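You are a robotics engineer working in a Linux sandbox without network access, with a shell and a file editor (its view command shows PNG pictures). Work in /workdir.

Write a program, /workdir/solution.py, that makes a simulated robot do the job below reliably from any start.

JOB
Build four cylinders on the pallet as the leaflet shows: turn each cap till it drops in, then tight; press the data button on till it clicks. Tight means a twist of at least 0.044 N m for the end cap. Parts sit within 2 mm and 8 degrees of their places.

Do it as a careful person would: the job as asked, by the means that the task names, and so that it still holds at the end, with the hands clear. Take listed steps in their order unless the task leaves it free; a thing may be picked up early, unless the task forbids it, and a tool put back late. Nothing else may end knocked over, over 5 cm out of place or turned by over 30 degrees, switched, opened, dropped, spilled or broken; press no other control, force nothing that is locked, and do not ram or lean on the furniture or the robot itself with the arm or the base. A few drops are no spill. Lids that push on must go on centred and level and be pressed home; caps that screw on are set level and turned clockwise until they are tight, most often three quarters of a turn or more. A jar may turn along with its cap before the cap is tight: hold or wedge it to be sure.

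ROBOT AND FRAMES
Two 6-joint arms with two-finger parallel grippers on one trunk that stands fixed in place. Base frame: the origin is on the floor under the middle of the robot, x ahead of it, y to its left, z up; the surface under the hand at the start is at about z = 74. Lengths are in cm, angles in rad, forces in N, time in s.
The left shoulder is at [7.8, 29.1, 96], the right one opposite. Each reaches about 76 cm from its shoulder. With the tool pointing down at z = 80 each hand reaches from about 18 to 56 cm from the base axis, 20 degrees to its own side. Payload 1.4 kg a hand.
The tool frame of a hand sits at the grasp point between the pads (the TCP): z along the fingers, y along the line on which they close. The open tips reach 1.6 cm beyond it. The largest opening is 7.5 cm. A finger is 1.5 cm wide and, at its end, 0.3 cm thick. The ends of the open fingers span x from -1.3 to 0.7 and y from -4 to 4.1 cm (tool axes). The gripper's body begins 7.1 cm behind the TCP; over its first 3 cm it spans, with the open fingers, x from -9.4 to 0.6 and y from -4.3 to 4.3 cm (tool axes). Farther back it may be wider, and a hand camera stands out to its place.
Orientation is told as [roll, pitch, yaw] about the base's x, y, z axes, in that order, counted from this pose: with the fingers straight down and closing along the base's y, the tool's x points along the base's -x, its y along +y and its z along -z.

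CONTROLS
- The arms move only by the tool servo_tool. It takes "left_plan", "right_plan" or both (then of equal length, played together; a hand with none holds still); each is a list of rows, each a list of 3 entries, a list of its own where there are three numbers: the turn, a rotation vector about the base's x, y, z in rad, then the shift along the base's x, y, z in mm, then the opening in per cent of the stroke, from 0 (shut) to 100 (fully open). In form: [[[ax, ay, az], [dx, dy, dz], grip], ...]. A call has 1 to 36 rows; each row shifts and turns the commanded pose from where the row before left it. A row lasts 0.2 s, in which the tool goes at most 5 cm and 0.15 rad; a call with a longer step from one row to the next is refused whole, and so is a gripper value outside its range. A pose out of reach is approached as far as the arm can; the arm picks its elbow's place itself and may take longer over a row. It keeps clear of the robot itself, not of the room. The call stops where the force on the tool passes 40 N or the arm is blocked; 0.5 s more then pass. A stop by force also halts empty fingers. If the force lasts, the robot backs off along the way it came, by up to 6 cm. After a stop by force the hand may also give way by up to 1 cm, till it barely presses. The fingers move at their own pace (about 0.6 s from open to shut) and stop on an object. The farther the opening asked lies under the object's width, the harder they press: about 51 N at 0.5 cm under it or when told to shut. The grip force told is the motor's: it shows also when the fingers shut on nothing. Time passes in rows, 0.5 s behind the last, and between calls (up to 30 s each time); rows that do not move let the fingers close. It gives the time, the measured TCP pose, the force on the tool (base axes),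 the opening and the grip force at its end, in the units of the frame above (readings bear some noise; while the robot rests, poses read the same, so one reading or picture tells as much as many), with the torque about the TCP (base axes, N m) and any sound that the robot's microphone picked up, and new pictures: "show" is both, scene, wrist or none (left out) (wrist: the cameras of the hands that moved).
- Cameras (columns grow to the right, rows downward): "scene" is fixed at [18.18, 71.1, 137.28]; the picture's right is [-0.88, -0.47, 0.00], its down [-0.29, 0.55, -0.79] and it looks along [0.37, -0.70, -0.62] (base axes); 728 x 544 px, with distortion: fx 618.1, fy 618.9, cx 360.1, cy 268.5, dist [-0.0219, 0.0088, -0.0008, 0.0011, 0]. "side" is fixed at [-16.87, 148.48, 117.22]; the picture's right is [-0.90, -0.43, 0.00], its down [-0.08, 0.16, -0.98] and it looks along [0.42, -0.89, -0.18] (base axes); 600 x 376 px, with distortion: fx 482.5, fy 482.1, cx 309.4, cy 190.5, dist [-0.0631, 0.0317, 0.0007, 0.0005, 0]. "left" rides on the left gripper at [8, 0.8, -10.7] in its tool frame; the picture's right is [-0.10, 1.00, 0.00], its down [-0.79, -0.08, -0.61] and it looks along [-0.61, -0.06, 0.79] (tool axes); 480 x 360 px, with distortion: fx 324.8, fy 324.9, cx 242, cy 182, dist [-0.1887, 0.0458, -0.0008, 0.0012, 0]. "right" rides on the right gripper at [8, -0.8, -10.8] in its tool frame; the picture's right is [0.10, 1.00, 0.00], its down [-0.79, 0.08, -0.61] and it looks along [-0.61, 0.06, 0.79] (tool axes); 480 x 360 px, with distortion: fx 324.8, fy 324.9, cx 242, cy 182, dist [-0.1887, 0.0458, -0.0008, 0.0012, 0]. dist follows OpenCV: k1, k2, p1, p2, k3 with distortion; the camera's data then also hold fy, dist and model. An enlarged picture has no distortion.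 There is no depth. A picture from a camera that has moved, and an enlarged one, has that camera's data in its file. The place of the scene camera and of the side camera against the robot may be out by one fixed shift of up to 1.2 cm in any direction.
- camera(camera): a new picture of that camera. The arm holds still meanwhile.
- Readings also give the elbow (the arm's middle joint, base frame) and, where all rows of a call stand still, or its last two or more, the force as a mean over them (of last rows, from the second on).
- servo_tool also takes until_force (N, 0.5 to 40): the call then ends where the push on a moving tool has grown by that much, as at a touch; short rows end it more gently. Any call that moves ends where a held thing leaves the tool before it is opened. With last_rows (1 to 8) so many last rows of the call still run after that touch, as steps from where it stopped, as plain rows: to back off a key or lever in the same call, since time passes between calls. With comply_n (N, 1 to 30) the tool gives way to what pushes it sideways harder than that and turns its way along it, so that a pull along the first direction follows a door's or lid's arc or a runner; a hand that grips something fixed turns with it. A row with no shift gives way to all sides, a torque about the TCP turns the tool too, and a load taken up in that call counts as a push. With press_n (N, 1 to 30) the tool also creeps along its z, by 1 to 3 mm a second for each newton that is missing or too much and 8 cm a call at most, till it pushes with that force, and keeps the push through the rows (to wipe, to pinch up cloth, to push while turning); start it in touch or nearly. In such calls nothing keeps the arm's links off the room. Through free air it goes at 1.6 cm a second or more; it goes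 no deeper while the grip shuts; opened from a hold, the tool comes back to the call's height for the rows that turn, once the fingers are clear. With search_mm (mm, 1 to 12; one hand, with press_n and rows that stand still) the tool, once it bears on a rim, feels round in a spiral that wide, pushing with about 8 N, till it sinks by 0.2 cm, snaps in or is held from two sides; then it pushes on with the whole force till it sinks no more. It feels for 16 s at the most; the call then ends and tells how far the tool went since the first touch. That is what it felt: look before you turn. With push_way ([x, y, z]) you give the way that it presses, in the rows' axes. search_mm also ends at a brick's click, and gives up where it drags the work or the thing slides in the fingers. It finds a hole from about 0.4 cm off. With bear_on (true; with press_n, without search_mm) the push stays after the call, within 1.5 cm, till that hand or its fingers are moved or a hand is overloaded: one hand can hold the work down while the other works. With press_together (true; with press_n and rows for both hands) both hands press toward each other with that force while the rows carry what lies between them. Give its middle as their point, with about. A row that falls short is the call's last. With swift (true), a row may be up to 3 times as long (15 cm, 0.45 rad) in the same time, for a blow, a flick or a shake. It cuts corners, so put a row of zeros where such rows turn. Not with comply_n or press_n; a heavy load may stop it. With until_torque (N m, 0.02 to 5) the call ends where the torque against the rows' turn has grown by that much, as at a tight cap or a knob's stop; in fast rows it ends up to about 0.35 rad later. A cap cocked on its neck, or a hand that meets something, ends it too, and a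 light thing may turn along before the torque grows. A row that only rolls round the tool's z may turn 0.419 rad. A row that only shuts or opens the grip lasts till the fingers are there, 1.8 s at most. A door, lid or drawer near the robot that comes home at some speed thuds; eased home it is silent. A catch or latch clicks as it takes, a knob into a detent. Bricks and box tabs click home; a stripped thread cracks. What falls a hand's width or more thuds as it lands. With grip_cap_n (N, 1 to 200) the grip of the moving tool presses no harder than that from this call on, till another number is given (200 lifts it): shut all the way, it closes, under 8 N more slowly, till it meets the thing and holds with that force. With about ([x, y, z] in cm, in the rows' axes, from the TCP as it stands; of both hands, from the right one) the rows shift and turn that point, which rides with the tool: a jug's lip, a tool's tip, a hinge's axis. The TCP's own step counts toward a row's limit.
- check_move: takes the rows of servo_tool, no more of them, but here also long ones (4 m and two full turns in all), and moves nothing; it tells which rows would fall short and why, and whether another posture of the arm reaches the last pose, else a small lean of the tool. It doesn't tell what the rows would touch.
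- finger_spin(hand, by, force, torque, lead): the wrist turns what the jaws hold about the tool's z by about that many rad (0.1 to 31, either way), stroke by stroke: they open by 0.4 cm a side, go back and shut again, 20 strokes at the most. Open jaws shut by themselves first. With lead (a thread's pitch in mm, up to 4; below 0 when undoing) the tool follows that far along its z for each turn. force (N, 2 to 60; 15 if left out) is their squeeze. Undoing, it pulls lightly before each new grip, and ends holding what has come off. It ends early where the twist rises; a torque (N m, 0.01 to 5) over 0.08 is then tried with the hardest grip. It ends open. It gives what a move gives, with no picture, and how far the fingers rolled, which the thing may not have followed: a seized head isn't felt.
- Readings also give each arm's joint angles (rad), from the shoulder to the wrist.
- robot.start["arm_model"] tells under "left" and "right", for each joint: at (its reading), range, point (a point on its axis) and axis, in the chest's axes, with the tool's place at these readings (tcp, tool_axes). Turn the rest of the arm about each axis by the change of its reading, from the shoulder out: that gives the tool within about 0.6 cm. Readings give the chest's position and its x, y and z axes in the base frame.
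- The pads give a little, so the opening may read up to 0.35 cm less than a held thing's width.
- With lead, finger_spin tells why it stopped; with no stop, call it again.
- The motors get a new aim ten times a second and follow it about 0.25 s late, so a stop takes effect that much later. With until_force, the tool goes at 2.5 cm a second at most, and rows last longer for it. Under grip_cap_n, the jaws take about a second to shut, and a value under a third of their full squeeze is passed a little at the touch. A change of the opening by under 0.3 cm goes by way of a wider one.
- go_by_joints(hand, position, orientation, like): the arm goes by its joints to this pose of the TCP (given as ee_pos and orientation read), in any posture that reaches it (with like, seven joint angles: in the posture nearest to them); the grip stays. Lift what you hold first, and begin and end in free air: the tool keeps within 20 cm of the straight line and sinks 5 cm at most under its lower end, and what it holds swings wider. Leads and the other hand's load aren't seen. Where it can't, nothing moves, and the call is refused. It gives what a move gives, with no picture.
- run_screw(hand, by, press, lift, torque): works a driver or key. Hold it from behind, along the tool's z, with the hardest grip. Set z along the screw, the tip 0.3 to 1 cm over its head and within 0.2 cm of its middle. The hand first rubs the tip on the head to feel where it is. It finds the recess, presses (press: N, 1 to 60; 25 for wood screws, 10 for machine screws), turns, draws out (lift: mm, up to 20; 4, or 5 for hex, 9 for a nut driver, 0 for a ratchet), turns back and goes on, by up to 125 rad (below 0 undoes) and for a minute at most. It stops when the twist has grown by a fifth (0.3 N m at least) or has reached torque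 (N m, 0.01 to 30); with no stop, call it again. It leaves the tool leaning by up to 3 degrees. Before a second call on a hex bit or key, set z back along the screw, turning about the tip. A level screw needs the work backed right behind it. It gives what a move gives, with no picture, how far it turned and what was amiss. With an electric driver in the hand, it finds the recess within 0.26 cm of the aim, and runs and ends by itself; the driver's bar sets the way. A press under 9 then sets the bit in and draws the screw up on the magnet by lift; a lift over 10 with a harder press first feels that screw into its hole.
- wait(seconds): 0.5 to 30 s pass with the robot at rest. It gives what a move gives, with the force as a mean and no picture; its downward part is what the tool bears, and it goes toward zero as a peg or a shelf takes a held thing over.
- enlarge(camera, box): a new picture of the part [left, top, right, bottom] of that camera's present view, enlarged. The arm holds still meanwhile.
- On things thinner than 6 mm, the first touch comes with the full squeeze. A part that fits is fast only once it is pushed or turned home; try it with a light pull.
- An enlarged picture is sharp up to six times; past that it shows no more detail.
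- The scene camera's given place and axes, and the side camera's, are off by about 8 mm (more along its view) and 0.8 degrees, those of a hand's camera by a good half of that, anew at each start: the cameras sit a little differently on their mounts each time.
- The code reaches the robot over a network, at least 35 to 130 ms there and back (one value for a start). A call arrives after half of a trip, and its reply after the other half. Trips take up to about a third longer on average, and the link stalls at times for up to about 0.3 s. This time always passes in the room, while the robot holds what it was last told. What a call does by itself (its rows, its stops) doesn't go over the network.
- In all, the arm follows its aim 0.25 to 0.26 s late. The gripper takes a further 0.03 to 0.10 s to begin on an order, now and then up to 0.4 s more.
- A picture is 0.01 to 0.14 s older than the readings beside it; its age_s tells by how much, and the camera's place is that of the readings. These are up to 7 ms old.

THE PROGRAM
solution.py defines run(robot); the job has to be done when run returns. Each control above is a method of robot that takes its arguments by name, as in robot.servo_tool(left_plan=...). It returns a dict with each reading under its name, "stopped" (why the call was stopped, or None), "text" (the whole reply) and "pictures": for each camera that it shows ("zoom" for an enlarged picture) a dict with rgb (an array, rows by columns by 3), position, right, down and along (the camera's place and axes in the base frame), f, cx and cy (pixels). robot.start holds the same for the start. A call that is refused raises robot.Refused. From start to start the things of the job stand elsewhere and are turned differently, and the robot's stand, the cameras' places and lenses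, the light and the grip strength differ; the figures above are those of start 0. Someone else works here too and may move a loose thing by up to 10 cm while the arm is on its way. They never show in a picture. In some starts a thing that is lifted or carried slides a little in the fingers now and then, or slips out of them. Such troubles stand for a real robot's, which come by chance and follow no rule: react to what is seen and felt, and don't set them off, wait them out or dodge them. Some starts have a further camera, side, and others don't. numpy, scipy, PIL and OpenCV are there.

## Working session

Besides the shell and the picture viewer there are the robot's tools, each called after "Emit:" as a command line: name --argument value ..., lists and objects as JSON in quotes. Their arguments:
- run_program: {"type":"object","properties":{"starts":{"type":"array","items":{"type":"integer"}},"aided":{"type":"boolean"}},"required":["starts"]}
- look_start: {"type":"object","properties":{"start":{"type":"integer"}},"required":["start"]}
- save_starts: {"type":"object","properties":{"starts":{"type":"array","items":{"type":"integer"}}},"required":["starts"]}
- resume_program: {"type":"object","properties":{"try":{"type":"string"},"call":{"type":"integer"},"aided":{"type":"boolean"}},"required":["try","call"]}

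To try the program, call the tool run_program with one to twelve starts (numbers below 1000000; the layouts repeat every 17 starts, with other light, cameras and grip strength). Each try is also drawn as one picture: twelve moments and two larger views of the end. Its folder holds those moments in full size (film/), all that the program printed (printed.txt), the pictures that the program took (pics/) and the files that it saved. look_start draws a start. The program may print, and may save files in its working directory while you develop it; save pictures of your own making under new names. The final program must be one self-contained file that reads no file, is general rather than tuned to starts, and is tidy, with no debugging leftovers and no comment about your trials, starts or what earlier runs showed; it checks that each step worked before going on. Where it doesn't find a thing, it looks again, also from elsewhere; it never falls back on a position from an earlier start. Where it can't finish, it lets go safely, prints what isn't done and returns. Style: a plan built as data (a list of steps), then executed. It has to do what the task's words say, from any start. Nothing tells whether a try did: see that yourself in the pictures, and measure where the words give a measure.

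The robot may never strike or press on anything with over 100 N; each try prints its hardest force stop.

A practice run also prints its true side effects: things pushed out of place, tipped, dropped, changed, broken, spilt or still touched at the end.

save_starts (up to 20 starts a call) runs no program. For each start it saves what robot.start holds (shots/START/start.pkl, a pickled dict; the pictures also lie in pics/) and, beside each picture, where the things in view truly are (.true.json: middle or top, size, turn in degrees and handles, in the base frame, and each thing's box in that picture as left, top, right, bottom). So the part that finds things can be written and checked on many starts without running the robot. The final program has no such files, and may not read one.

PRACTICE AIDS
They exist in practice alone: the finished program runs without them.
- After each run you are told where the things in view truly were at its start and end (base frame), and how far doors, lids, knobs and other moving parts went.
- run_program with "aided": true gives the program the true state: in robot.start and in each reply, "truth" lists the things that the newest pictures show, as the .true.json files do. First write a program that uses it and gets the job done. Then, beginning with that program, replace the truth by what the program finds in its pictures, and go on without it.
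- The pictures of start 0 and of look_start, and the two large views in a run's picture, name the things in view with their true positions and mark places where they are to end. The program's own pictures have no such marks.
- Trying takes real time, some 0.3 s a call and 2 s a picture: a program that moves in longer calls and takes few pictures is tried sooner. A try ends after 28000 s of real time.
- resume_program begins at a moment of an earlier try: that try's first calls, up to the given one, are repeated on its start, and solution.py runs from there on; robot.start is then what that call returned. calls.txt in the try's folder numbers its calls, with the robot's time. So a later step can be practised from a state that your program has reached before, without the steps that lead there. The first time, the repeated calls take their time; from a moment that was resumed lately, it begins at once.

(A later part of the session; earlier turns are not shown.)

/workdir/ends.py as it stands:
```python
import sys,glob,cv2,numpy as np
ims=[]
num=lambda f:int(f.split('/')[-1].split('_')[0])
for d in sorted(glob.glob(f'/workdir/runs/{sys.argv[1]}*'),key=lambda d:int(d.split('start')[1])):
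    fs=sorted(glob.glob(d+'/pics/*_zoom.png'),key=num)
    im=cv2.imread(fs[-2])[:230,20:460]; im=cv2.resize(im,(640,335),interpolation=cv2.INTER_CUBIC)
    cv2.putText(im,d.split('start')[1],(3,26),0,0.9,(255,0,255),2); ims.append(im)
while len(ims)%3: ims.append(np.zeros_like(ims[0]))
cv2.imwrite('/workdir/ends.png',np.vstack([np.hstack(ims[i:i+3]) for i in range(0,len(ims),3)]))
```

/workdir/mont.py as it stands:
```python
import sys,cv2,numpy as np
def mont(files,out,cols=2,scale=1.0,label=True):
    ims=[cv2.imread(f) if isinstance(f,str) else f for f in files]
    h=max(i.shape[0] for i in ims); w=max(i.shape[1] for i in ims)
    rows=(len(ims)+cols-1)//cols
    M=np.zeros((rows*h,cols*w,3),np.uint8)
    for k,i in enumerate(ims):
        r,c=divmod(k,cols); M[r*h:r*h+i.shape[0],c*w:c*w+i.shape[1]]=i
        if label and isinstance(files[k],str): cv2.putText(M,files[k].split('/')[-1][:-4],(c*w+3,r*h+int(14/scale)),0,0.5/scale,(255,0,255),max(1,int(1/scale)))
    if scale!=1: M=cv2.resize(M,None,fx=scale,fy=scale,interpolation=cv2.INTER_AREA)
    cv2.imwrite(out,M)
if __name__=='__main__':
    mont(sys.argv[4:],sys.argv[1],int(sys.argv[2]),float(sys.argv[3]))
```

Emit:
run_program --starts '[140,141,142,143,144,145,146,147,148,149,150,151]'

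```text
start 140: the program ran to its end; ended at 1283 s after 1172 calls; force stops 0; side effects: none; picture: runs/054_start140/film.png
truly, at the start (base frame, cm): workpiece pallet middle [53.7, 7.3, 76.4], turned 96.0 degrees; wide-bore barrel middle [46.2, 18.3, 75.2], turned 16.0 degrees; large piston middle [40.5, 17.9, 75.1], turned 114.0 degrees; coil spring middle [40.4, -30.3, 74.8], turned -169.0 degrees; narrow-bore barrel middle [31.2, 6.9, 75.2], turned 90.0 degrees; small piston middle [36.8, 26.8, 75.1], turned -71.0 degrees; coil spring middle [55.9, -17.3, 74.8], turned 38.0 degrees; wide-bore barrel middle [51.3, 25.6, 75.2], turned -87.0 degrees; large piston middle [39.7, -4.1, 75.1], turned -122.0 degrees; coil spring middle [29.8, 20.5, 74.8], turned -135.0 degrees; narrow-bore barrel middle [68.4, 27.1, 75.2], turned -157.0 degrees; small piston middle [59.7, 19.7, 75.1], turned 64.0 degrees; coil spring middle [48.1, -5.0, 74.8], turned -3.0 degrees; end cap middle [33.2, -28.1, 74.4], turned 121.0 degrees; end cap middle [37.4, -19.0, 74.4], turned -149.0 degrees; end cap middle [33.6, -3.5, 74.4], turned -107.0 degrees
truly, at the end (base frame, cm): workpiece pallet middle [53.7, 7.3, 76.4], turned 95.0 degrees; wide-bore barrel middle [59.6, 4.6, 78.7], turned -23.0 degrees; large piston middle [59.6, 4.6, 78.8], turned 78.0 degrees; coil spring middle [59.6, 4.5, 79.0], turned -112.0 degrees; narrow-bore barrel middle [48.6, 3.5, 78.7], turned 94.0 degrees; small piston middle [48.6, 3.6, 78.8], turned -109.0 degrees; coil spring middle [48.6, 3.6, 79.0], turned 53.0 degrees; wide-bore barrel middle [48.0, 10.1, 78.7], turned -142.0 degrees; large piston middle [48.0, 10.1, 78.8], turned -123.0 degrees; coil spring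 middle [48.0, 10.3, 79.0], turned -162.0 degrees; narrow-bore barrel middle [59.0, 11.1, 78.7], turned 170.0 degrees; small piston middle [59.0, 11.2, 78.8], turned 45.0 degrees; coil spring middle [59.0, 11.1, 79.0], turned 5.0 degrees; end cap middle [59.6, 4.6, 80.0], turned -13.0 degrees; end cap middle [59.0, 11.1, 80.0], turned -178.0 degrees; end cap middle [48.0, 10.1, 80.0], turned -134.0 degrees
narrow-bore barrel at pocket 4: the narrow-bore barrel is not where it was seen

start 141: the program ran to its end; ended at 1113 s after 1022 calls; force stops 0; side effects: none; picture: runs/054_start141/film.png
truly, at the start (base frame, cm): workpiece pallet middle [38.3, -8.9, 76.4], turned 0.0 degrees; wide-bore barrel middle [39.9, 7.8, 75.2], turned -160.0 degrees; large piston middle [20.5, -17.5, 75.1], turned -20.0 degrees; coil spring middle [46.7, 3.7, 74.8], turned 42.0 degrees; narrow-bore barrel middle [53.6, 9.8, 75.2], turned -147.0 degrees; small piston middle [30.5, 7.6, 75.1], turned -8.0 degrees; coil spring middle [38.9, -41.7, 74.8], turned 119.0 degrees; wide-bore barrel middle [20.7, -11.0, 75.2], turned 87.0 degrees; large piston middle [30.3, 13.0, 75.1], turned -146.0 degrees; coil spring middle [45.9, -21.5, 74.8], turned -101.0 degrees; narrow-bore barrel middle [50.4, -6.8, 75.2], turned 159.0 degrees; small piston middle [23.5, 10.9, 75.1], turned 93.0 degrees; coil spring middle [30.3, -33.9, 74.8], turned -22.0 degrees; end cap middle [40.8, -27.4, 74.4], turned -167.0 degrees; end cap middle [43.9, -36.0, 74.4], turned 108.0 degrees; end cap middle [51.5, -18.2, 74.4], turned 54.0 degrees
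truly, at the end (base frame, cm): workpiece pallet middle [38.2, -8.9, 76.4], turned -1.0 degrees; wide-bore barrel middle [41.6, -3.4, 78.7], turned 170.0 degrees; large piston middle [34.9, -14.4, 78.8], turned -40.0 degrees; coil spring middle [41.6, -3.6, 79.0], turned -17.0 degrees; narrow-bore barrel middle [35.1, -3.3, 78.7], turned 164.0 degrees; small piston middle [41.5, -14.6, 78.8], turned -48.0 degrees; coil spring middle [34.9, -14.4, 79.0], turned 157.0 degrees; wide-bore barrel middle [34.9, -14.4, 78.7], turned 83.0 degrees; large piston middle [41.5, -3.4, 78.8], turned 173.0 degrees; coil spring middle [41.4, -14.6, 79.0], turned -85.0 degrees; narrow-bore barrel middle [41.5, -14.6, 78.7], turned 146.0 degrees; small piston middle [35.0, -3.3, 78.8], turned 60.0 degrees; coil spring middle [35.1, -3.4, 79.0], turned -4.0 degrees; end cap middle [41.6, -3.4, 80.0], turned -64.0 degrees; end cap middle [34.9, -14.4, 80.0], turned -170.0 degrees; end cap middle [35.1, -3.3, 80.0], turned 161.0 degrees

start 142: the program ran to its end; ended at 1078 s after 911 calls; force stops 0; side effects: none; picture: runs/054_start142/film.png
truly, at the start (base frame, cm): workpiece pallet middle [42.9, -1.1, 76.4], turned -177.0 degrees; wide-bore barrel middle [29.9, 6.3, 75.2], turned 125.0 degrees; large piston middle [49.7, 24.1, 75.1], turned 159.0 degrees; coil spring middle [58.4, -2.9, 74.8], turned -20.0 degrees; narrow-bore barrel middle [54.6, -8.4, 75.2], turned -178.0 degrees; small piston middle [60.0, -9.2, 75.1], turned 94.0 degrees; coil spring middle [24.0, -12.7, 74.8], turned -72.0 degrees; wide-bore barrel middle [40.9, 20.5, 75.2], turned -52.0 degrees; large piston middle [59.0, 22.9, 75.1], turned -37.0 degrees; coil spring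 middle [34.2, -27.7, 74.8], turned 108.0 degrees; narrow-bore barrel middle [46.9, -24.3, 75.2], turned -18.0 degrees; small piston middle [51.2, 19.3, 75.1], turned 86.0 degrees; coil spring middle [50.4, -13.7, 74.8], turned 49.0 degrees; end cap middle [54.6, -23.6, 74.4], turned -80.0 degrees; end cap middle [29.0, -30.1, 74.4], turned 111.0 degrees; end cap middle [63.3, -23.0, 74.4], turned -2.0 degrees
truly, at the end (base frame, cm): workpiece pallet middle [42.9, -1.1, 76.4], turned -177.0 degrees; wide-bore barrel middle [39.9, -6.9, 78.7], turned 97.0 degrees; large piston middle [39.9, -6.9, 78.8], turned 109.0 degrees; coil spring middle [46.0, 4.6, 79.0], turned -12.0 degrees; narrow-bore barrel middle [39.3, 4.3, 78.7], turned 167.0 degrees; small piston middle [46.5, -6.5, 78.8], turned 83.0 degrees; coil spring middle [39.4, 4.3, 79.0], turned -66.0 degrees; wide-bore barrel middle [46.0, 4.6, 78.7], turned -80.0 degrees; large piston middle [46.1, 4.6, 78.8], turned -71.0 degrees; coil spring middle [46.5, -6.5, 79.0], turned 122.0 degrees; narrow-bore barrel middle [46.5, -6.5, 78.7], turned -1.0 degrees; small piston middle [39.3, 4.3, 78.8], turned 29.0 degrees; coil spring middle [39.9, -6.9, 79.0], turned 73.0 degrees; end cap middle [39.3, 4.3, 80.0], turned -57.0 degrees; end cap middle [39.9, -6.9, 80.0], turned 109.0 degrees; end cap middle [46.0, 4.6, 80.0], turned 152.0 degrees

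start 143: the program ran to its end; ended at 1166 s after 1100 calls; force stops 0; side effects: none; picture: runs/054_start143/film.png
truly, at the start (base frame, cm): workpiece pallet middle [44.4, 13.4, 76.4], turned 173.0 degrees; wide-bore barrel middle [29.4, 18.8, 75.2], turned 148.0 degrees; large piston middle [49.2, 39.4, 75.1], turned 54.0 degrees; coil spring middle [38.3, -20.0, 74.8], turned 38.0 degrees; narrow-bore barrel middle [20.8, 15.0, 75.2], turned 49.0 degrees; small piston middle [25.1, 30.1, 75.1], turned -83.0 degrees; coil spring middle [36.3, -15.0, 74.8], turned -1.0 degrees; wide-bore barrel middle [47.3, 28.3, 75.2], turned 64.0 degrees; large piston middle [28.5, 13.5, 75.1], turned -178.0 degrees; coil spring middle [43.2, -3.8, 74.8], turned -101.0 degrees; narrow-bore barrel middle [26.3, 36.6, 75.2], turned 137.0 degrees; small piston middle [29.0, 3.8, 75.1], turned -91.0 degrees; coil spring middle [40.1, -14.5, 74.8], turned -110.0 degrees; end cap middle [24.9, -1.4, 74.4], turned 22.0 degrees; end cap middle [23.3, -13.4, 74.4], turned 86.0 degrees; end cap middle [20.2, 7.9, 74.4], turned -117.0 degrees
truly, at the end (base frame, cm): workpiece pallet middle [44.4, 13.4, 76.4], turned 173.0 degrees; wide-bore barrel middle [40.5, 8.3, 78.7], turned 128.0 degrees; large piston middle [48.5, 18.5, 78.8], turned 23.0 degrees; coil spring middle [40.5, 8.1, 79.0], turned 22.0 degrees; narrow-bore barrel middle [41.9, 19.3, 78.7], turned 48.0 degrees; small piston middle [41.9, 19.3, 78.8], turned -61.0 degrees; coil spring middle [41.9, 19.3, 79.0], turned 19.0 degrees; wide-bore barrel middle [48.5, 18.5, 78.7], turned 35.0 degrees; large piston middle [40.5, 8.2, 78.8], turned -177.0 degrees; coil spring middle [48.6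, 18.4, 79.0], turned -90.0 degrees; narrow-bore barrel middle [47.1, 7.4, 78.7], turned 18.0 degrees; small piston middle [47.0, 7.5, 78.8], turned -58.0 degrees; coil spring middle [47.0, 7.5, 79.0], turned -114.0 degrees; end cap middle [48.5, 18.5, 80.0], turned 49.0 degrees; end cap middle [40.5, 8.3, 80.0], turned 148.0 degrees; end cap middle [41.9, 19.3, 80.0], turned -53.0 degrees
small piston at pocket 3: the small piston would not go in

start 144: the program ran to its end; ended at 1278 s after 1163 calls; force stops 0; side effects: none; picture: runs/054_start144/film.png
truly, at the start (base frame, cm): workpiece pallet middle [38.8, -2.5, 76.4], turned 180.0 degrees; wide-bore barrel middle [52.1, 2.4, 75.2], turned 167.0 degrees; large piston middle [22.3, 15.6, 75.1], turned 166.0 degrees; coil spring middle [40.7, -24.0, 74.8], turned -121.0 degrees; narrow-bore barrel middle [50.2, 13.0, 75.2], turned -164.0 degrees; small piston middle [32.8, 23.5, 75.1], turned 50.0 degrees; coil spring middle [21.9, -21.1, 74.8], turned 165.0 degrees; wide-bore barrel middle [36.8, -17.6, 75.2], turned 87.0 degrees; large piston middle [22.5, 2.4, 75.1], turned 87.0 degrees; coil spring middle [36.7, -22.9, 74.8], turned 78.0 degrees; narrow-bore barrel middle [51.5, -7.6, 75.2], turned -66.0 degrees; small piston middle [35.2, 16.3, 75.1], turned 149.0 degrees; coil spring middle [53.3, -13.0, 74.8], turned -95.0 degrees; end cap middle [24.3, -14.3, 74.4], turned 105.0 degrees; end cap middle [47.7, -17.9, 74.4], turned 67.0 degrees; end cap middle [34.4, 11.0, 74.4], turned 110.0 degrees
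truly, at the end (base frame, cm): workpiece pallet middle [38.8, -2.6, 76.4], turned -180.0 degrees; wide-bore barrel middle [42.2, 3.0, 78.7], turned 114.0 degrees; large piston middle [35.6, -8.1, 78.8], turned 134.0 degrees; coil spring middle [35.6, 3.0, 79.0], turned -90.0 degrees; narrow-bore barrel middle [35.5, 2.9, 78.7], turned 157.0 degrees; small piston middle [42.2, -8.0, 78.8], turned -19.0 degrees; coil spring middle [35.7, -8.0, 79.0], turned -164.0 degrees; wide-bore barrel middle [35.6, -8.2, 78.7], turned 100.0 degrees; large piston middle [42.2, 3.0, 78.8], turned 118.0 degrees; coil spring middle [42.2, -8.1, 79.0], turned 60.0 degrees; narrow-bore barrel middle [42.2, -8.1, 78.7], turned -137.0 degrees; small piston middle [35.5, 3.0, 78.8], turned 88.0 degrees; coil spring middle [42.2, 3.2, 79.0], turned -79.0 degrees; end cap middle [42.2, 3.0, 80.0], turned 111.0 degrees; end cap middle [42.2, -8.1, 80.0], turned -3.0 degrees; end cap middle [35.6, -8.2, 80.0], turned 102.0 degrees
small piston at pocket 4: the small piston would not go in

start 145: the program ran to its end; ended at 1192 s after 1117 calls; force stops 0; side effects: none; picture: runs/054_start145/film.png
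truly, at the start (base frame, cm): workpiece pallet middle [34.6, 1.5, 76.4], turned 2.0 degrees; wide-bore barrel middle [37.9, 26.3, 75.2], turned 56.0 degrees; large piston middle [28.4, 19.0, 75.1], turned 149.0 degrees; coil spring middle [23.4, -20.6, 74.8], turned -116.0 degrees; narrow-bore barrel middle [35.4, 18.0, 75.2], turned 169.0 degrees; small piston middle [43.8, 10.6, 75.1], turned 83.0 degrees; coil spring middle [49.7, -5.7, 74.8], turned -9.0 degrees; wide-bore barrel middle [55.1, 24.2, 75.2], turned 78.0 degrees; large piston middle [54.8, 7.8, 75.1], turned -77.0 degrees; coil spring middle [40.3, -27.1, 74.8], turned -78.0 degrees; narrow-bore barrel middle [44.4, 19.5, 75.2], turned 81.0 degrees; small piston middle [23.5, 17.3, 75.1], turned 146.0 degrees; coil spring middle [48.0, -25.3, 74.8], turned 140.0 degrees; end cap middle [38.9, -32.9, 74.4], turned 28.0 degrees; end cap middle [28.7, -13.6, 74.4], turned 57.0 degrees; end cap middle [40.9, -17.8, 74.4], turned -72.0 degrees
truly, at the end (base frame, cm): workpiece pallet middle [34.7, 1.4, 76.4], turned 2.0 degrees; wide-bore barrel middle [31.6, -4.2, 78.7], turned 33.0 degrees; large piston middle [37.9, 7.0, 78.8], turned 144.0 degrees; narrow-bore barrel middle [38.2, -4.0, 78.7], turned 132.0 degrees; small piston middle [31.2, 6.8, 78.8], turned 113.0 degrees; coil spring middle [38.2, -4.0, 79.0], turned 15.0 degrees; wide-bore barrel middle [37.9, 7.0, 78.7], turned 24.0 degrees; large piston middle [31.6, -4.3, 78.8], turned -129.0 degrees; coil spring middle [31.8, -4.3, 79.0], turned -43.0 degrees; narrow-bore barrel middle [31.3, 6.9, 78.7], turned 35.0 degrees; small piston middle [38.3, -4.0, 78.8], turned 102.0 degrees; coil spring middle [37.9, 6.8, 79.0], turned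 167.0 degrees; end cap middle [31.6, -4.2, 80.0], turned 162.0 degrees; end cap middle [31.3, 6.9, 80.0], turned 165.0 degrees; end cap middle [38.2, -4.0, 80.0], turned -113.0 degrees; end cap middle [37.9, 7.0, 80.0], turned -97.0 degrees

start 146: the program ran to its end; ended at 1222 s after 1118 calls; force stops 0; side effects: none; picture: runs/054_start146/film.png
truly, at the start (base frame, cm): workpiece pallet middle [38.5, -1.0, 76.4], turned -171.0 degrees; wide-bore barrel middle [27.2, 20.6, 75.2], turned 83.0 degrees; large piston middle [26.9, 3.5, 75.1], turned -82.0 degrees; coil spring middle [33.3, 21.9, 74.8], turned -148.0 degrees; narrow-bore barrel middle [55.7, 32.5, 75.2], turned -136.0 degrees; small piston middle [27.4, 27.2, 75.1], turned -106.0 degrees; coil spring middle [38.9, -20.7, 74.8], turned 157.0 degrees; wide-bore barrel middle [38.5, 23.5, 75.2], turned 92.0 degrees; large piston middle [59.6, 24.6, 75.1], turned 85.0 degrees; coil spring middle [22.0, -3.1, 74.8], turned -136.0 degrees; narrow-bore barrel middle [46.0, 20.1, 75.2], turned 87.0 degrees; small piston middle [29.3, 37.6, 75.1], turned 67.0 degrees; coil spring middle [18.9, 1.0, 74.8], turned 156.0 degrees; end cap middle [43.4, -33.2, 74.4], turned 91.0 degrees; end cap middle [51.7, -21.4, 74.4], turned -100.0 degrees; end cap middle [49.9, 2.9, 74.4], turned -15.0 degrees
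truly, at the end (base frame, cm): workpiece pallet middle [38.5, -1.0, 76.4], turned -171.0 degrees; wide-bore barrel middle [40.9, 4.9, 78.7], turned 75.0 degrees; large piston middle [36.2, -6.9, 78.8], turned -108.0 degrees; coil spring middle [41.0, 4.8, 79.0], turned -175.0 degrees; narrow-bore barrel middle [34.4, 3.9, 78.7], turned 152.0 degrees; small piston middle [34.4, 3.9, 78.8], turned -139.0 degrees; coil spring middle [42.8, -6.0, 79.0], turned 146.0 degrees; wide-bore barrel middle [36.2, -7.0, 78.7], turned 49.0 degrees; large piston middle [40.9, 4.8, 78.8], turned 43.0 degrees; coil spring middle [34.4, 3.9, 79.0], turned 159.0 degrees; narrow-bore barrel middle [42.7, -6.0, 78.7], turned 15.0 degrees; small piston middle [42.7, -6.0, 78.8], turned -66.0 degrees; coil spring middle [36.3, -6.8, 79.0], turned 150.0 degrees; end cap middle [34.4, 3.9, 80.0], turned 142.0 degrees; end cap middle [42.7, -6.0, 80.0], turned -97.0 degrees; end cap middle [40.9, 4.9, 80.0], turned -50.0 degrees

start 147: the program ran to its end; ended at 1130 s after 1076 calls; force stops 0; side effects: none; picture: runs/054_start147/film.png
truly, at the start (base frame, cm): workpiece pallet middle [46.2, 12.3, 76.4], turned 167.0 degrees; wide-bore barrel middle [47.4, 28.9, 75.2], turned 33.0 degrees; large piston middle [41.3, 30.1, 75.1], turned -80.0 degrees; coil spring middle [34.2, 19.6, 74.8], turned 91.0 degrees; narrow-bore barrel middle [41.4, 36.4, 75.2], turned -11.0 degrees; small piston middle [33.8, 7.6, 75.1], turned 125.0 degrees; coil spring middle [25.9, -4.1, 74.8], turned -161.0 degrees; wide-bore barrel middle [34.2, 2.6, 75.2], turned -102.0 degrees; large piston middle [32.7, 24.9, 75.1], turned -27.0 degrees; coil spring middle [24.9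, -16.4, 74.8], turned -96.0 degrees; narrow-bore barrel middle [56.2, 26.6, 75.2], turned 155.0 degrees; small piston middle [55.2, 32.3, 75.1], turned 49.0 degrees; coil spring middle [28.4, 3.0, 74.8], turned 48.0 degrees; end cap middle [28.8, -9.7, 74.4], turned 147.0 degrees; end cap middle [36.1, -11.4, 74.4], turned -54.0 degrees; end cap middle [41.0, -20.1, 74.4], turned -22.0 degrees
truly, at the end (base frame, cm): workpiece pallet middle [46.3, 12.2, 76.4], turned 167.0 degrees; wide-bore barrel middle [50.8, 16.8, 78.7], turned 10.0 degrees; large piston middle [50.8, 16.8, 78.8], turned -105.0 degrees; coil spring middle [41.8, 7.5, 79.0], turned 73.0 degrees; narrow-bore barrel middle [44.3, 18.4, 78.7], turned 15.0 degrees; small piston middle [44.4, 18.4, 78.8], turned 140.0 degrees; wide-bore barrel middle [41.8, 7.6, 78.7], turned -80.0 degrees; large piston middle [41.9, 7.5, 78.8], turned -52.0 degrees; narrow-bore barrel middle [48.3, 6.1, 78.7], turned 90.0 degrees; small piston middle [48.3, 6.1, 78.8], turned -22.0 degrees; end cap middle [44.3, 18.4, 80.0], turned 152.0 degrees; end cap middle [50.8, 16.8, 80.0], turned 4.0 degrees; end cap middle [41.8, 7.6, 80.0], turned 48.0 degrees; end cap middle [48.3, 6.1, 80.0], turned 91.0 degrees; data button middle [46.3, 12.2, 78.9], turned 154.0 degrees; supply fitting middle [28.3, 42.7, 75.7], turned -90.0 degrees

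start 148: the program ran to its end; ended at 1480 s after 1427 calls; force stops 0; side effects: none; picture: runs/054_start148/film.png
truly, at the start (base frame, cm): workpiece pallet middle [50.2, -3.4, 76.4], turned -178.0 degrees; wide-bore barrel middle [38.6, 23.9, 75.2], turned -89.0 degrees; large piston middle [47.1, -16.8, 75.1], turned -82.0 degrees; coil spring middle [28.5, 0.5, 74.8], turned -55.0 degrees; narrow-bore barrel middle [47.7, 17.2, 75.2], turned -97.0 degrees; small piston middle [63.0, -7.9, 75.1], turned -105.0 degrees; coil spring middle [63.6, -16.0, 74.8], turned 170.0 degrees; wide-bore barrel middle [61.1, 6.4, 75.2], turned 162.0 degrees; large piston middle [50.2, 23.0, 75.1], turned -22.0 degrees; coil spring middle [28.5, -32.1, 74.8], turned -169.0 degrees; narrow-bore barrel middle [59.1, 18.5, 75.2], turned 178.0 degrees; small piston middle [42.4, 9.9, 75.1], turned -109.0 degrees; coil spring middle [35.1, -19.6, 74.8], turned 12.0 degrees; end cap middle [58.3, -17.8, 74.4], turned -155.0 degrees; end cap middle [52.6, -25.0, 74.4], turned 101.0 degrees; end cap middle [34.9, -11.3, 74.4], turned 19.0 degrees
truly, at the end (base frame, cm): workpiece pallet middle [50.2, -3.4, 76.4], turned -178.0 degrees; wide-bore barrel middle [53.5, 2.3, 78.7], turned -153.0 degrees; large piston middle [47.1, -9.0, 78.8], turned -80.0 degrees; coil spring middle [53.5, 2.1, 79.0], turned -30.0 degrees; narrow-bore barrel middle [46.8, 2.0, 78.7], turned -121.0 degrees; small piston middle [53.8, -8.8, 78.8], turned -121.0 degrees; coil spring middle [46.9, 2.1, 79.0], turned -168.0 degrees; wide-bore barrel middle [47.2, -9.0, 78.7], turned 132.0 degrees; large piston middle [53.5, 2.2, 78.8], turned -69.0 degrees; coil spring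 middle [47.3, -9.0, 79.0], turned 159.0 degrees; narrow-bore barrel middle [53.8, -8.8, 78.7], turned 95.0 degrees; small piston middle [46.8, 2.1, 78.8], turned -118.0 degrees; coil spring middle [53.8, -8.8, 79.0], turned 0.0 degrees; end cap middle [47.2, -9.0, 80.0], turned 137.0 degrees; end cap middle [53.8, -8.8, 80.0], turned 109.0 degrees; end cap middle [46.8, 2.0, 80.0], turned 120.0 degrees

start 149: the program ran to its end; ended at 1330 s after 1218 calls; force stops 0; side effects: none; picture: runs/054_start149/film.png
truly, at the start (base frame, cm): workpiece pallet middle [52.6, 6.5, 76.4], turned -96.0 degrees; wide-bore barrel middle [33.1, 26.9, 75.2], turned -96.0 degrees; large piston middle [39.4, 13.3, 75.1], turned 176.0 degrees; coil spring middle [31.3, 9.8, 74.8], turned -155.0 degrees; narrow-bore barrel middle [64.0, 23.3, 75.2], turned 106.0 degrees; small piston middle [38.9, 19.4, 75.1], turned 98.0 degrees; coil spring middle [38.3, 9.3, 74.8], turned 18.0 degrees; wide-bore barrel middle [50.7, -8.7, 75.2], turned -14.0 degrees; large piston middle [32.0, 18.4, 75.1], turned 116.0 degrees; coil spring middle [59.6, -16.9, 74.8], turned -31.0 degrees; narrow-bore barrel middle [50.1, 29.8, 75.2], turned 0.0 degrees; small piston middle [45.0, 22.4, 75.1], turned -172.0 degrees; coil spring middle [28.1, -20.9, 74.8], turned 0.0 degrees; end cap middle [43.6, -8.7, 74.4], turned -97.0 degrees; end cap middle [64.8, -16.2, 74.4], turned -96.0 degrees; end cap middle [58.6, -8.2, 74.4], turned 43.0 degrees
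truly, at the end (base frame, cm): workpiece pallet middle [52.6, 6.5, 76.4], turned -96.0 degrees; wide-bore barrel middle [47.5, 10.3, 78.7], turned -123.0 degrees; large piston middle [57.9, 2.6, 78.8], turned 164.0 degrees; coil spring middle [47.7, 10.3, 79.0], turned -147.0 degrees; narrow-bore barrel middle [58.5, 9.2, 78.7], turned 88.0 degrees; small piston middle [58.6, 9.1, 78.8], turned 89.0 degrees; coil spring middle [58.5, 9.1, 79.0], turned 27.0 degrees; wide-bore barrel middle [57.9, 2.6, 78.7], turned 4.0 degrees; large piston middle [47.5, 10.3, 78.8], turned 107.0 degrees; coil spring middle [46.8, 3.9, 79.0], turned -35.0 degrees; narrow-bore barrel middle [46.8, 3.8, 78.7], turned -72.0 degrees; small piston middle [46.8, 3.8, 78.8], turned 126.0 degrees; coil spring middle [57.8, 2.7, 79.0], turned 31.0 degrees; end cap middle [47.5, 10.3, 80.0], turned -112.0 degrees; end cap middle [57.9, 2.6, 80.0], turned -117.0 degrees; end cap middle [46.8, 3.8, 80.0], turned -72.0 degrees

start 150: the program ran to its end; ended at 995 s after 929 calls; force stops 0; side effects: none; picture: runs/054_start150/film.png
truly, at the start (base frame, cm): workpiece pallet middle [50.4, 21.9, 76.4], turned 178.0 degrees; wide-bore barrel middle [66.1, 9.3, 75.2], turned 46.0 degrees; large piston middle [60.2, 41.2, 75.1], turned -88.0 degrees; coil spring middle [28.3, -0.7, 74.8], turned -99.0 degrees; narrow-bore barrel middle [39.9, 33.0, 75.2], turned -107.0 degrees; small piston middle [38.6, 42.4, 75.1], turned 140.0 degrees; coil spring middle [28.3, -9.1, 74.8], turned -107.0 degrees; wide-bore barrel middle [63.8, 27.5, 75.2], turned -67.0 degrees; large piston middle [60.0, 18.3, 75.1], turned 173.0 degrees; coil spring middle [33.5, -19.6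, 74.8], turned 166.0 degrees; narrow-bore barrel middle [32.3, 31.7, 75.2], turned -21.0 degrees; small piston middle [47.4, 8.8, 75.1], turned -97.0 degrees; coil spring middle [40.2, 3.0, 74.8], turned 164.0 degrees; end cap middle [34.5, -3.0, 74.4], turned -8.0 degrees; end cap middle [54.6, 7.3, 74.4], turned 136.0 degrees; end cap middle [51.3, -4.1, 74.4], turned 19.0 degrees
truly, at the end (base frame, cm): workpiece pallet middle [50.4, 21.9, 76.4], turned 178.0 degrees; wide-bore barrel middle [47.0, 16.4, 78.7], turned 23.0 degrees; large piston middle [53.9, 27.2, 78.8], turned -117.0 degrees; coil spring middle [47.1, 16.4, 79.0], turned -68.0 degrees; narrow-bore barrel middle [53.7, 16.3, 78.7], turned -138.0 degrees; small piston middle [53.6, 16.3, 78.8], turned 111.0 degrees; coil spring middle [54.0, 27.1, 79.0], turned -61.0 degrees; wide-bore barrel middle [53.9, 27.3, 78.7], turned -81.0 degrees; large piston middle [47.0, 16.4, 78.8], turned 163.0 degrees; coil spring middle [53.7, 16.3, 79.0], turned 162.0 degrees; narrow-bore barrel middle [47.4, 27.5, 78.7], turned -32.0 degrees; small piston middle [47.4, 27.5, 78.8], turned -83.0 degrees; coil spring middle [47.4, 27.5, 79.0], turned -167.0 degrees; end cap middle [53.9, 27.3, 80.0], turned 27.0 degrees; end cap middle [47.4, 27.5, 80.0], turned 93.0 degrees; end cap middle [47.0, 16.4, 80.0], turned 35.0 degrees

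start 151: the program ran to its end; ended at 2696 s after 2905 calls; force stops 0; side effects: none; picture: runs/054_start151/film.png
truly, at the start (base frame, cm): workpiece pallet middle [40.3, 4.1, 76.4], turned -88.0 degrees; wide-bore barrel middle [48.8, 17.6, 75.2], turned 95.0 degrees; large piston middle [38.8, 16.5, 75.1], turned 76.0 degrees; coil spring middle [25.3, -7.9, 74.8], turned 11.0 degrees; narrow-bore barrel middle [33.8, 25.8, 75.2], turned 60.0 degrees; small piston middle [21.3, 21.1, 75.1], turned -11.0 degrees; coil spring middle [21.7, -8.7, 74.8], turned -3.0 degrees; wide-bore barrel middle [26.0, 11.9, 75.2], turned 117.0 degrees; large piston middle [41.0, 33.9, 75.1], turned 158.0 degrees; coil spring middle [46.4, -17.9, 74.8], turned 170.0 degrees; narrow-bore barrel middle [30.5, 34.3, 75.2], turned -83.0 degrees; small piston middle [18.3, 29.7, 75.1], turned -129.0 degrees; coil spring middle [31.3, -8.1, 74.8], turned 72.0 degrees; end cap middle [28.8, -14.7, 74.4], turned 64.0 degrees; end cap middle [22.4, 3.0, 74.4], turned 17.0 degrees; end cap middle [51.1, -7.6, 74.4], turned 89.0 degrees
truly, at the end (base frame, cm): workpiece pallet middle [40.4, 4.1, 76.4], turned -88.0 degrees; wide-bore barrel middle [46.2, 1.1, 78.7], turned 53.0 degrees; large piston middle [46.1, 1.1, 78.8], turned 55.0 degrees; coil spring middle [35.1, 0.5, 79.0], turned -13.0 degrees; narrow-bore barrel middle [35.1, 0.5, 78.7], turned 18.0 degrees; small piston middle [35.1, 0.5, 78.8], turned -32.0 degrees; coil spring middle [34.7, 7.2, 79.0], turned 19.0 degrees; wide-bore barrel middle [34.8, 7.2, 78.7], turned 136.0 degrees; large piston middle [34.8, 7.1, 78.8], turned 117.0 degrees; coil spring middle [46.1, 1.2, 79.0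], turned -165.0 degrees; narrow-bore barrel middle [45.9, 7.7, 78.7], turned -99.0 degrees; small piston middle [45.9, 7.7, 78.8], turned -129.0 degrees; coil spring middle [45.9, 7.6, 79.0], turned 113.0 degrees; end cap middle [45.9, 7.7, 80.0], turned 146.0 degrees; end cap middle [35.1, 0.5, 80.0], turned 21.0 degrees; end cap middle [46.2, 1.1, 80.0], turned 58.0 degrees
end cap at pocket 4: the left arm was stopped: stopped in row 15 (left hand): the held thing left the tool; the commanded pose is now the measured one
end cap at pocket 4: the end cap is not seen on its place
end cap at pocket 4: the end cap would not drop in
end cap at pocket 4: the end cap would not drop in
end cap at pocket 4: the end cap would not drop in
end cap at pocket 4: the end cap would not drop in
end cap at pocket 4: the end cap would not drop in
end cap at pocket 4: the end cap would not drop in
Not done: end cap at pocket 4; end cap at pocket 4; end cap at pocket 2; end cap at pocket 2
```

```bash
cd /workdir && python3 ends.py 054; grep -n "left the tool" runs/054_start151/calls.txt | cut -c1-300; wc -l runs/054_start151/calls.txt; ls runs/054_start151; cat cs.py pv.py
```

```text
2905 runs/054_start151/calls.txt
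calls.txt
film
film.png
pics
printed.txt
solution.py
import sys
exec(open('offline.py').read())
r=sys.argv[1]; a,b=int(sys.argv[2]),int(sys.argv[3]); cols=int(sys.argv[4]) if len(sys.argv)>4 else 6
pm=picmap(r); ims=[]; w=1800//cols; h=w*3//4
for c in sorted(pm):
    if a<=c<=b:
        im=cv2.resize(cv2.imread(pm[c][:-4]+'png'),(w,h),interpolation=cv2.INTER_AREA); p=json.load(open(pm[c]))
        cv2.putText(im,f"{c} {np.round(p['position']).astype(int)}",(3,16),0,0.55,(255,0,255),2); ims.append(im)
while len(ims)%cols: ims.append(np.zeros_like(ims[0]))
cv2.imwrite('/workdir/m.png',np.vstack([np.hstack(ims[i:i+cols]) for i in range(0,len(ims),cols)]))
import sys
exec(open('offline.py').read())
from mont import mont
ims=[]
for a in sys.argv[1:]:
    r,c=a.split(':'); pm=picmap(r); c=min(pm,key=lambda k:abs(k-int(c)))
    im=cv2.imread(pm[c][:-4]+'png'); im=cv2.resize(im,(800,600),interpolation=cv2.INTER_CUBIC)
    cv2.putText(im,f'{r}:{c}',(5,25),0,0.8,(255,0,255),2); ims.append(im)
mont(ims,'m.png',2,1.0)
```

View /workdir/runs/054_start151/film.png

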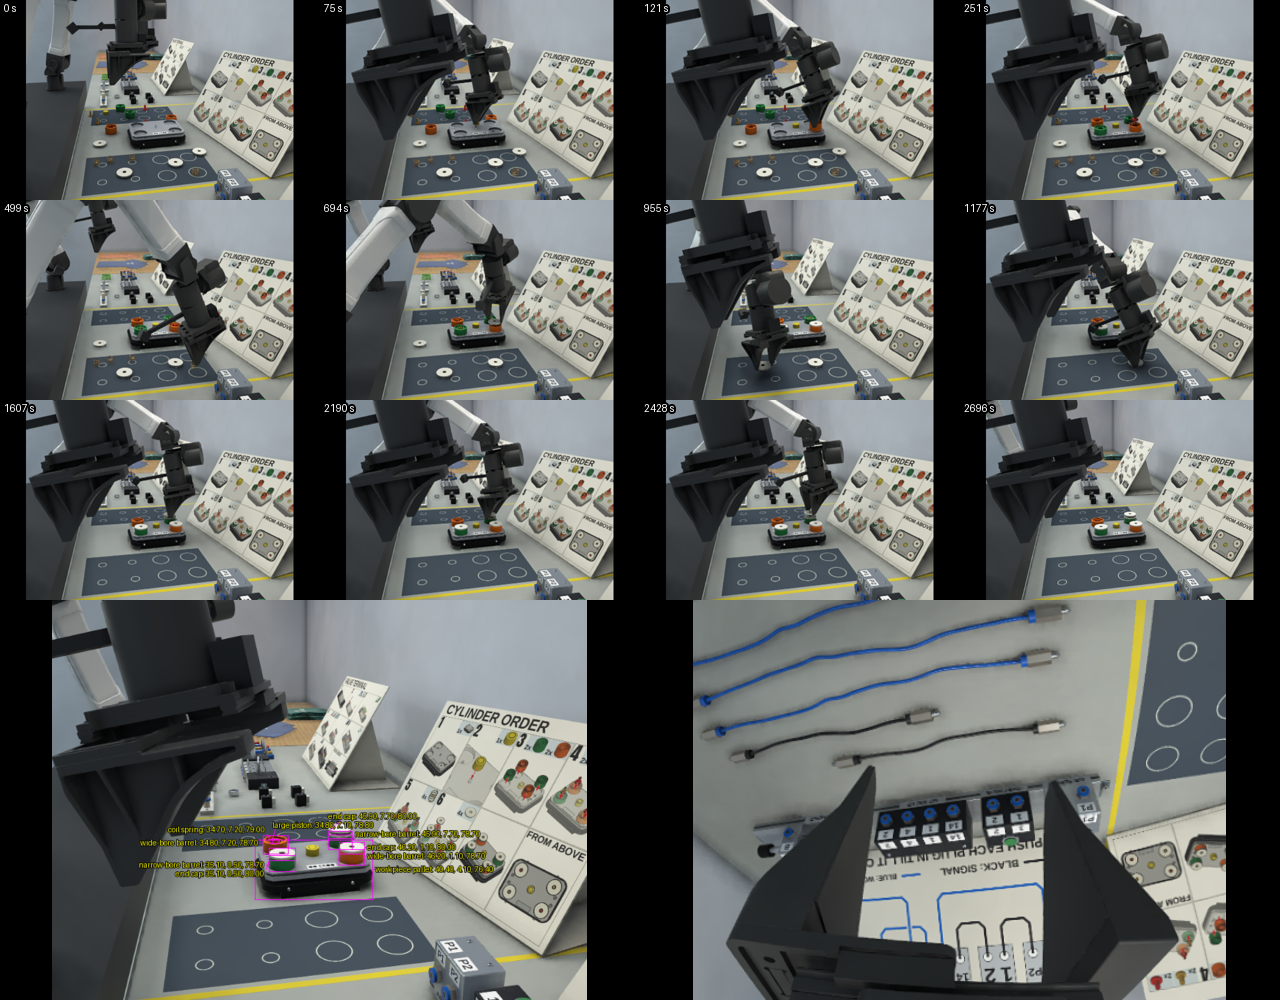

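```bash
cd /workdir && sed -n 1,3p runs/054_start151/calls.txt | cut -c1-200; awk 'NR>=880 && NR<=1260' runs/054_start151/calls.txt | grep -v enlarge | cut -c1-110 | awk 'NR%3==0' | head -70; ls runs/054_start151/pics | wc -l; ls runs/054_start151/film
```

```text
1 2.8 s servo_tool
2 6.8 s servo_tool
3 7.5 s servo_tool
886 851.9 s servo_tool
891 856.7 s servo_tool
894 860.3 s servo_tool
900 865.5 s servo_tool
909 871.8 s servo_tool
916 876.6 s servo_tool
922 881.2 s servo_tool
925 886.5 s servo_tool
929 894.7 s servo_tool
934 898.6 s servo_tool
942 909.7 s servo_tool
945 916.7 s servo_tool
950 927.8 s servo_tool
955 934.0 s servo_tool
962 941.0 s servo_tool
968 949.3 s servo_tool
972 953.9 s servo_tool
979 963.0 s servo_tool
986 967.6 s servo_tool
992 972.1 s servo_tool
995 977.1 s servo_tool
999 982.9 s servo_tool
1002 988.2 s servo_tool
1008 992.6 s servo_tool
1011 996.2 s servo_tool
1017 1001.8 s servo_tool
1026 1008.0 s servo_tool
1033 1012.8 s servo_tool
1039 1016.9 s servo_tool
1042 1023.0 s servo_tool
1045 1028.3 s servo_tool
1049 1033.8 s servo_tool
1052 1039.1 s servo_tool
1058 1045.3 s servo_tool
1061 1049.3 s servo_tool
1064 1053.0 s servo_tool
1068 1060.6 s servo_tool
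1071 1067.3 s servo_tool
1104 1084.6 s servo_tool
1137 1102.3 s servo_tool
1170 1117.8 s servo_tool
1204 1138.3 s servo_tool
1233 1159.3 s servo_tool
1255 1170.0 s servo_tool
1258 1173.5 s servo_tool
3080
00_0s.png
01_75s.png
02_121s.png
03_251s.png
04_499s.png
05_694s.png
06_955s.png
07_1177s.png
08_1607s.png
09_2190s.png
10_2428s.png
11_2696s.png
```

View /workdir/ends.png

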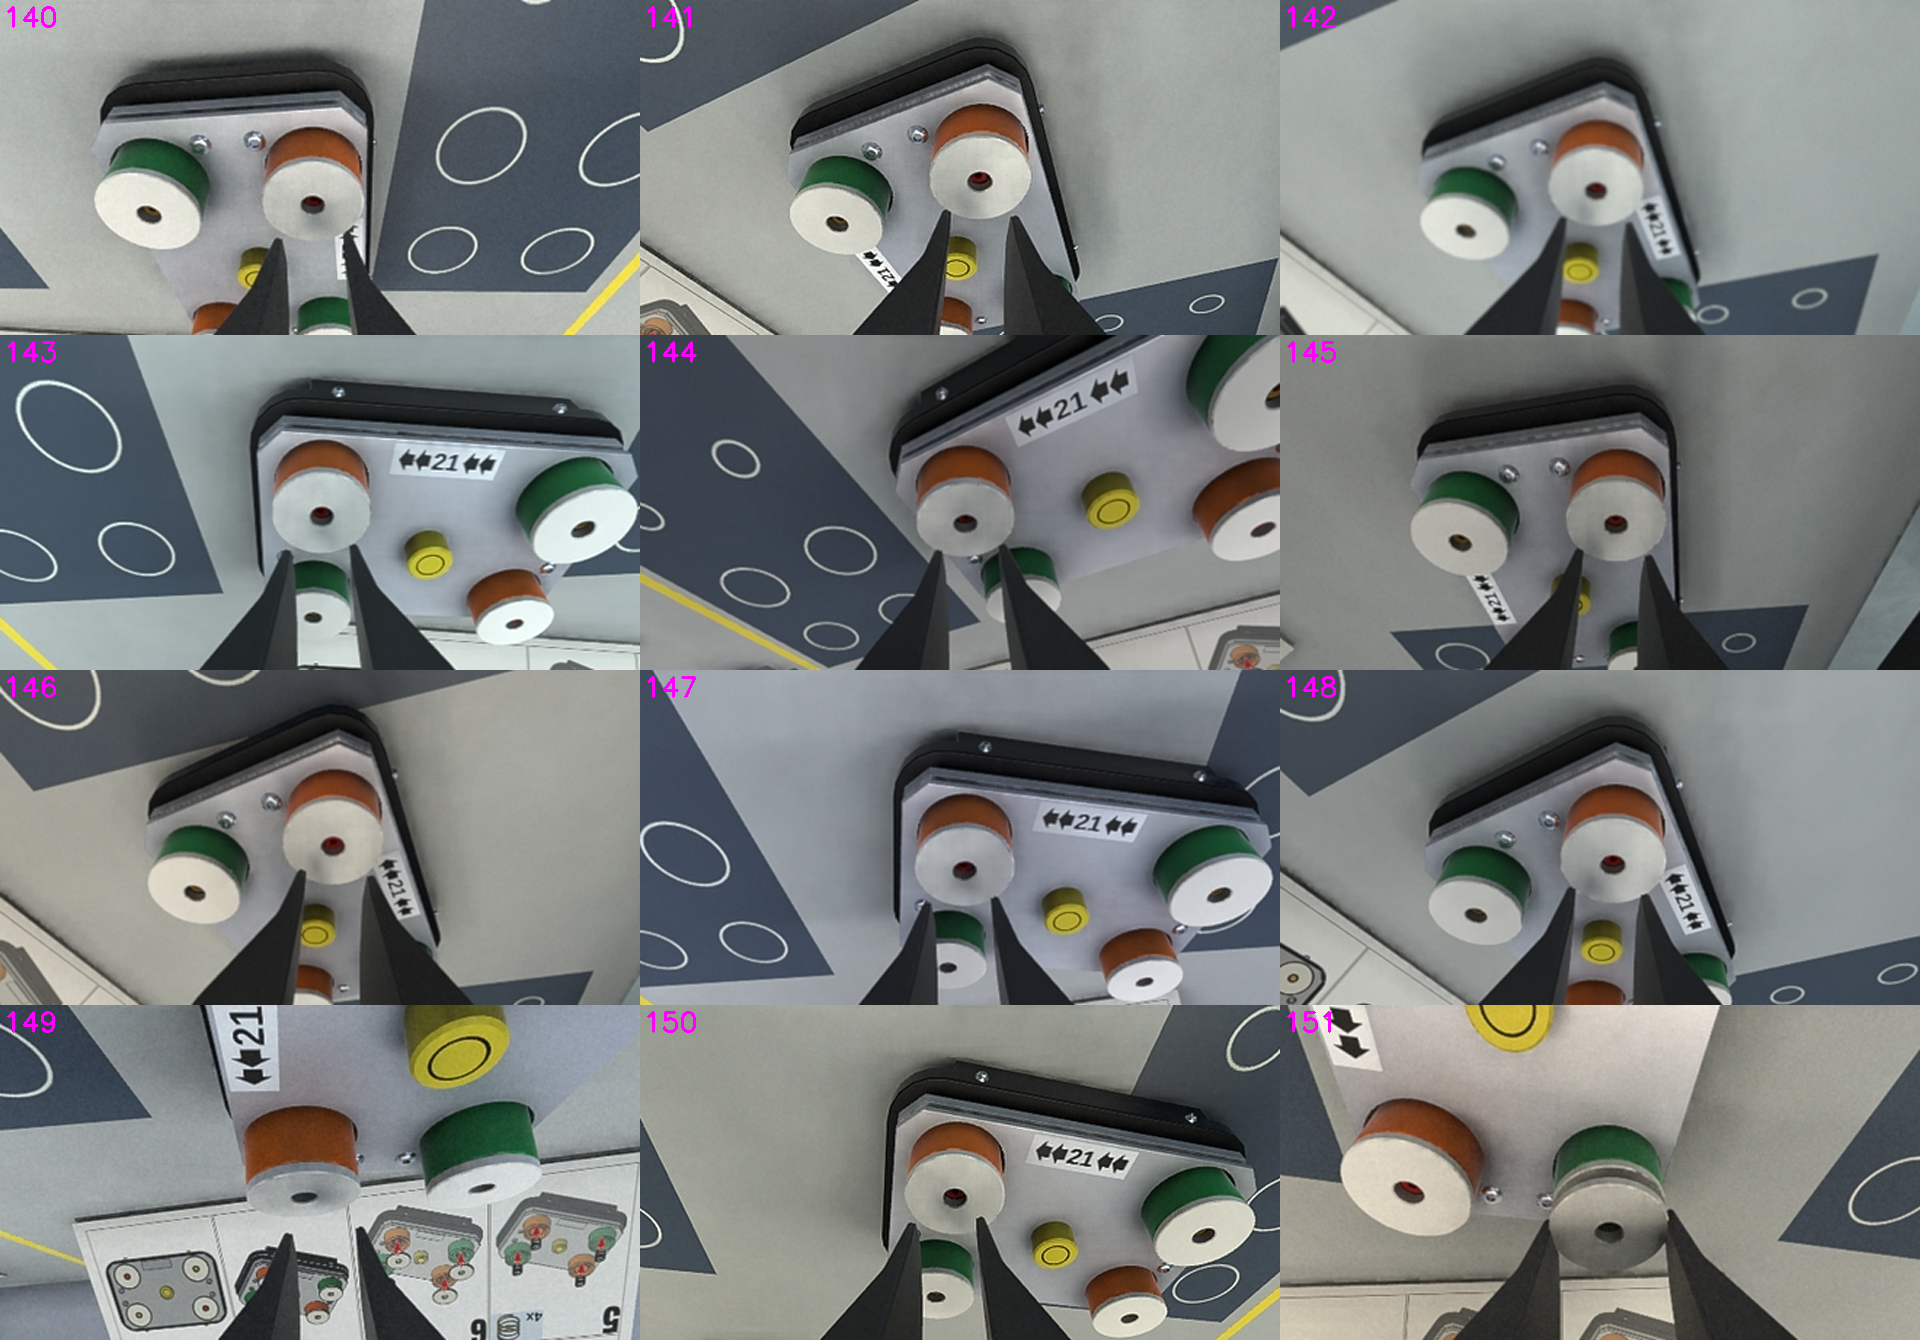

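```bash
cd /workdir && python3 cs.py 054_start151 1036 1082 6; sed -n 1036,1082p runs/054_start151/calls.txt | cut -c1-80 | grep -v enlarge | tr '\n' ';'
```

```text
1036 1014.2 s servo_tool;1037 1015.2 s servo_tool;1039 1016.9 s servo_tool;1040 1018.9 s servo_tool;1041 1019.6 s servo_tool;1042 1023.0 s servo_tool;1043 1024.1 s servo_tool;1044 1025.3 s servo_tool;1045 1028.3 s servo_tool;1047 1029.9 s servo_tool;1048 1031.9 s servo_tool;1049 1033.8 s servo_tool;1050 1036.8 s servo_tool;1051 1038.0 s servo_tool;1052 1039.1 s servo_tool;1055 1043.3 s servo_tool;1057 1044.5 s servo_tool;1058 1045.3 s servo_tool;1059 1047.4 s servo_tool;1060 1048.6 s servo_tool;1061 1049.3 s servo_tool;1062 1051.3 s servo_tool;1063 1052.2 s servo_tool;1064 1053.0 s servo_tool;1065 1055.1 s servo_tool;1066 1056.3 s servo_tool;1068 1060.6 s servo_tool;1069 1062.0 s servo_tool;1070 1063.5 s servo_tool;1071 1067.3 s servo_tool;
```

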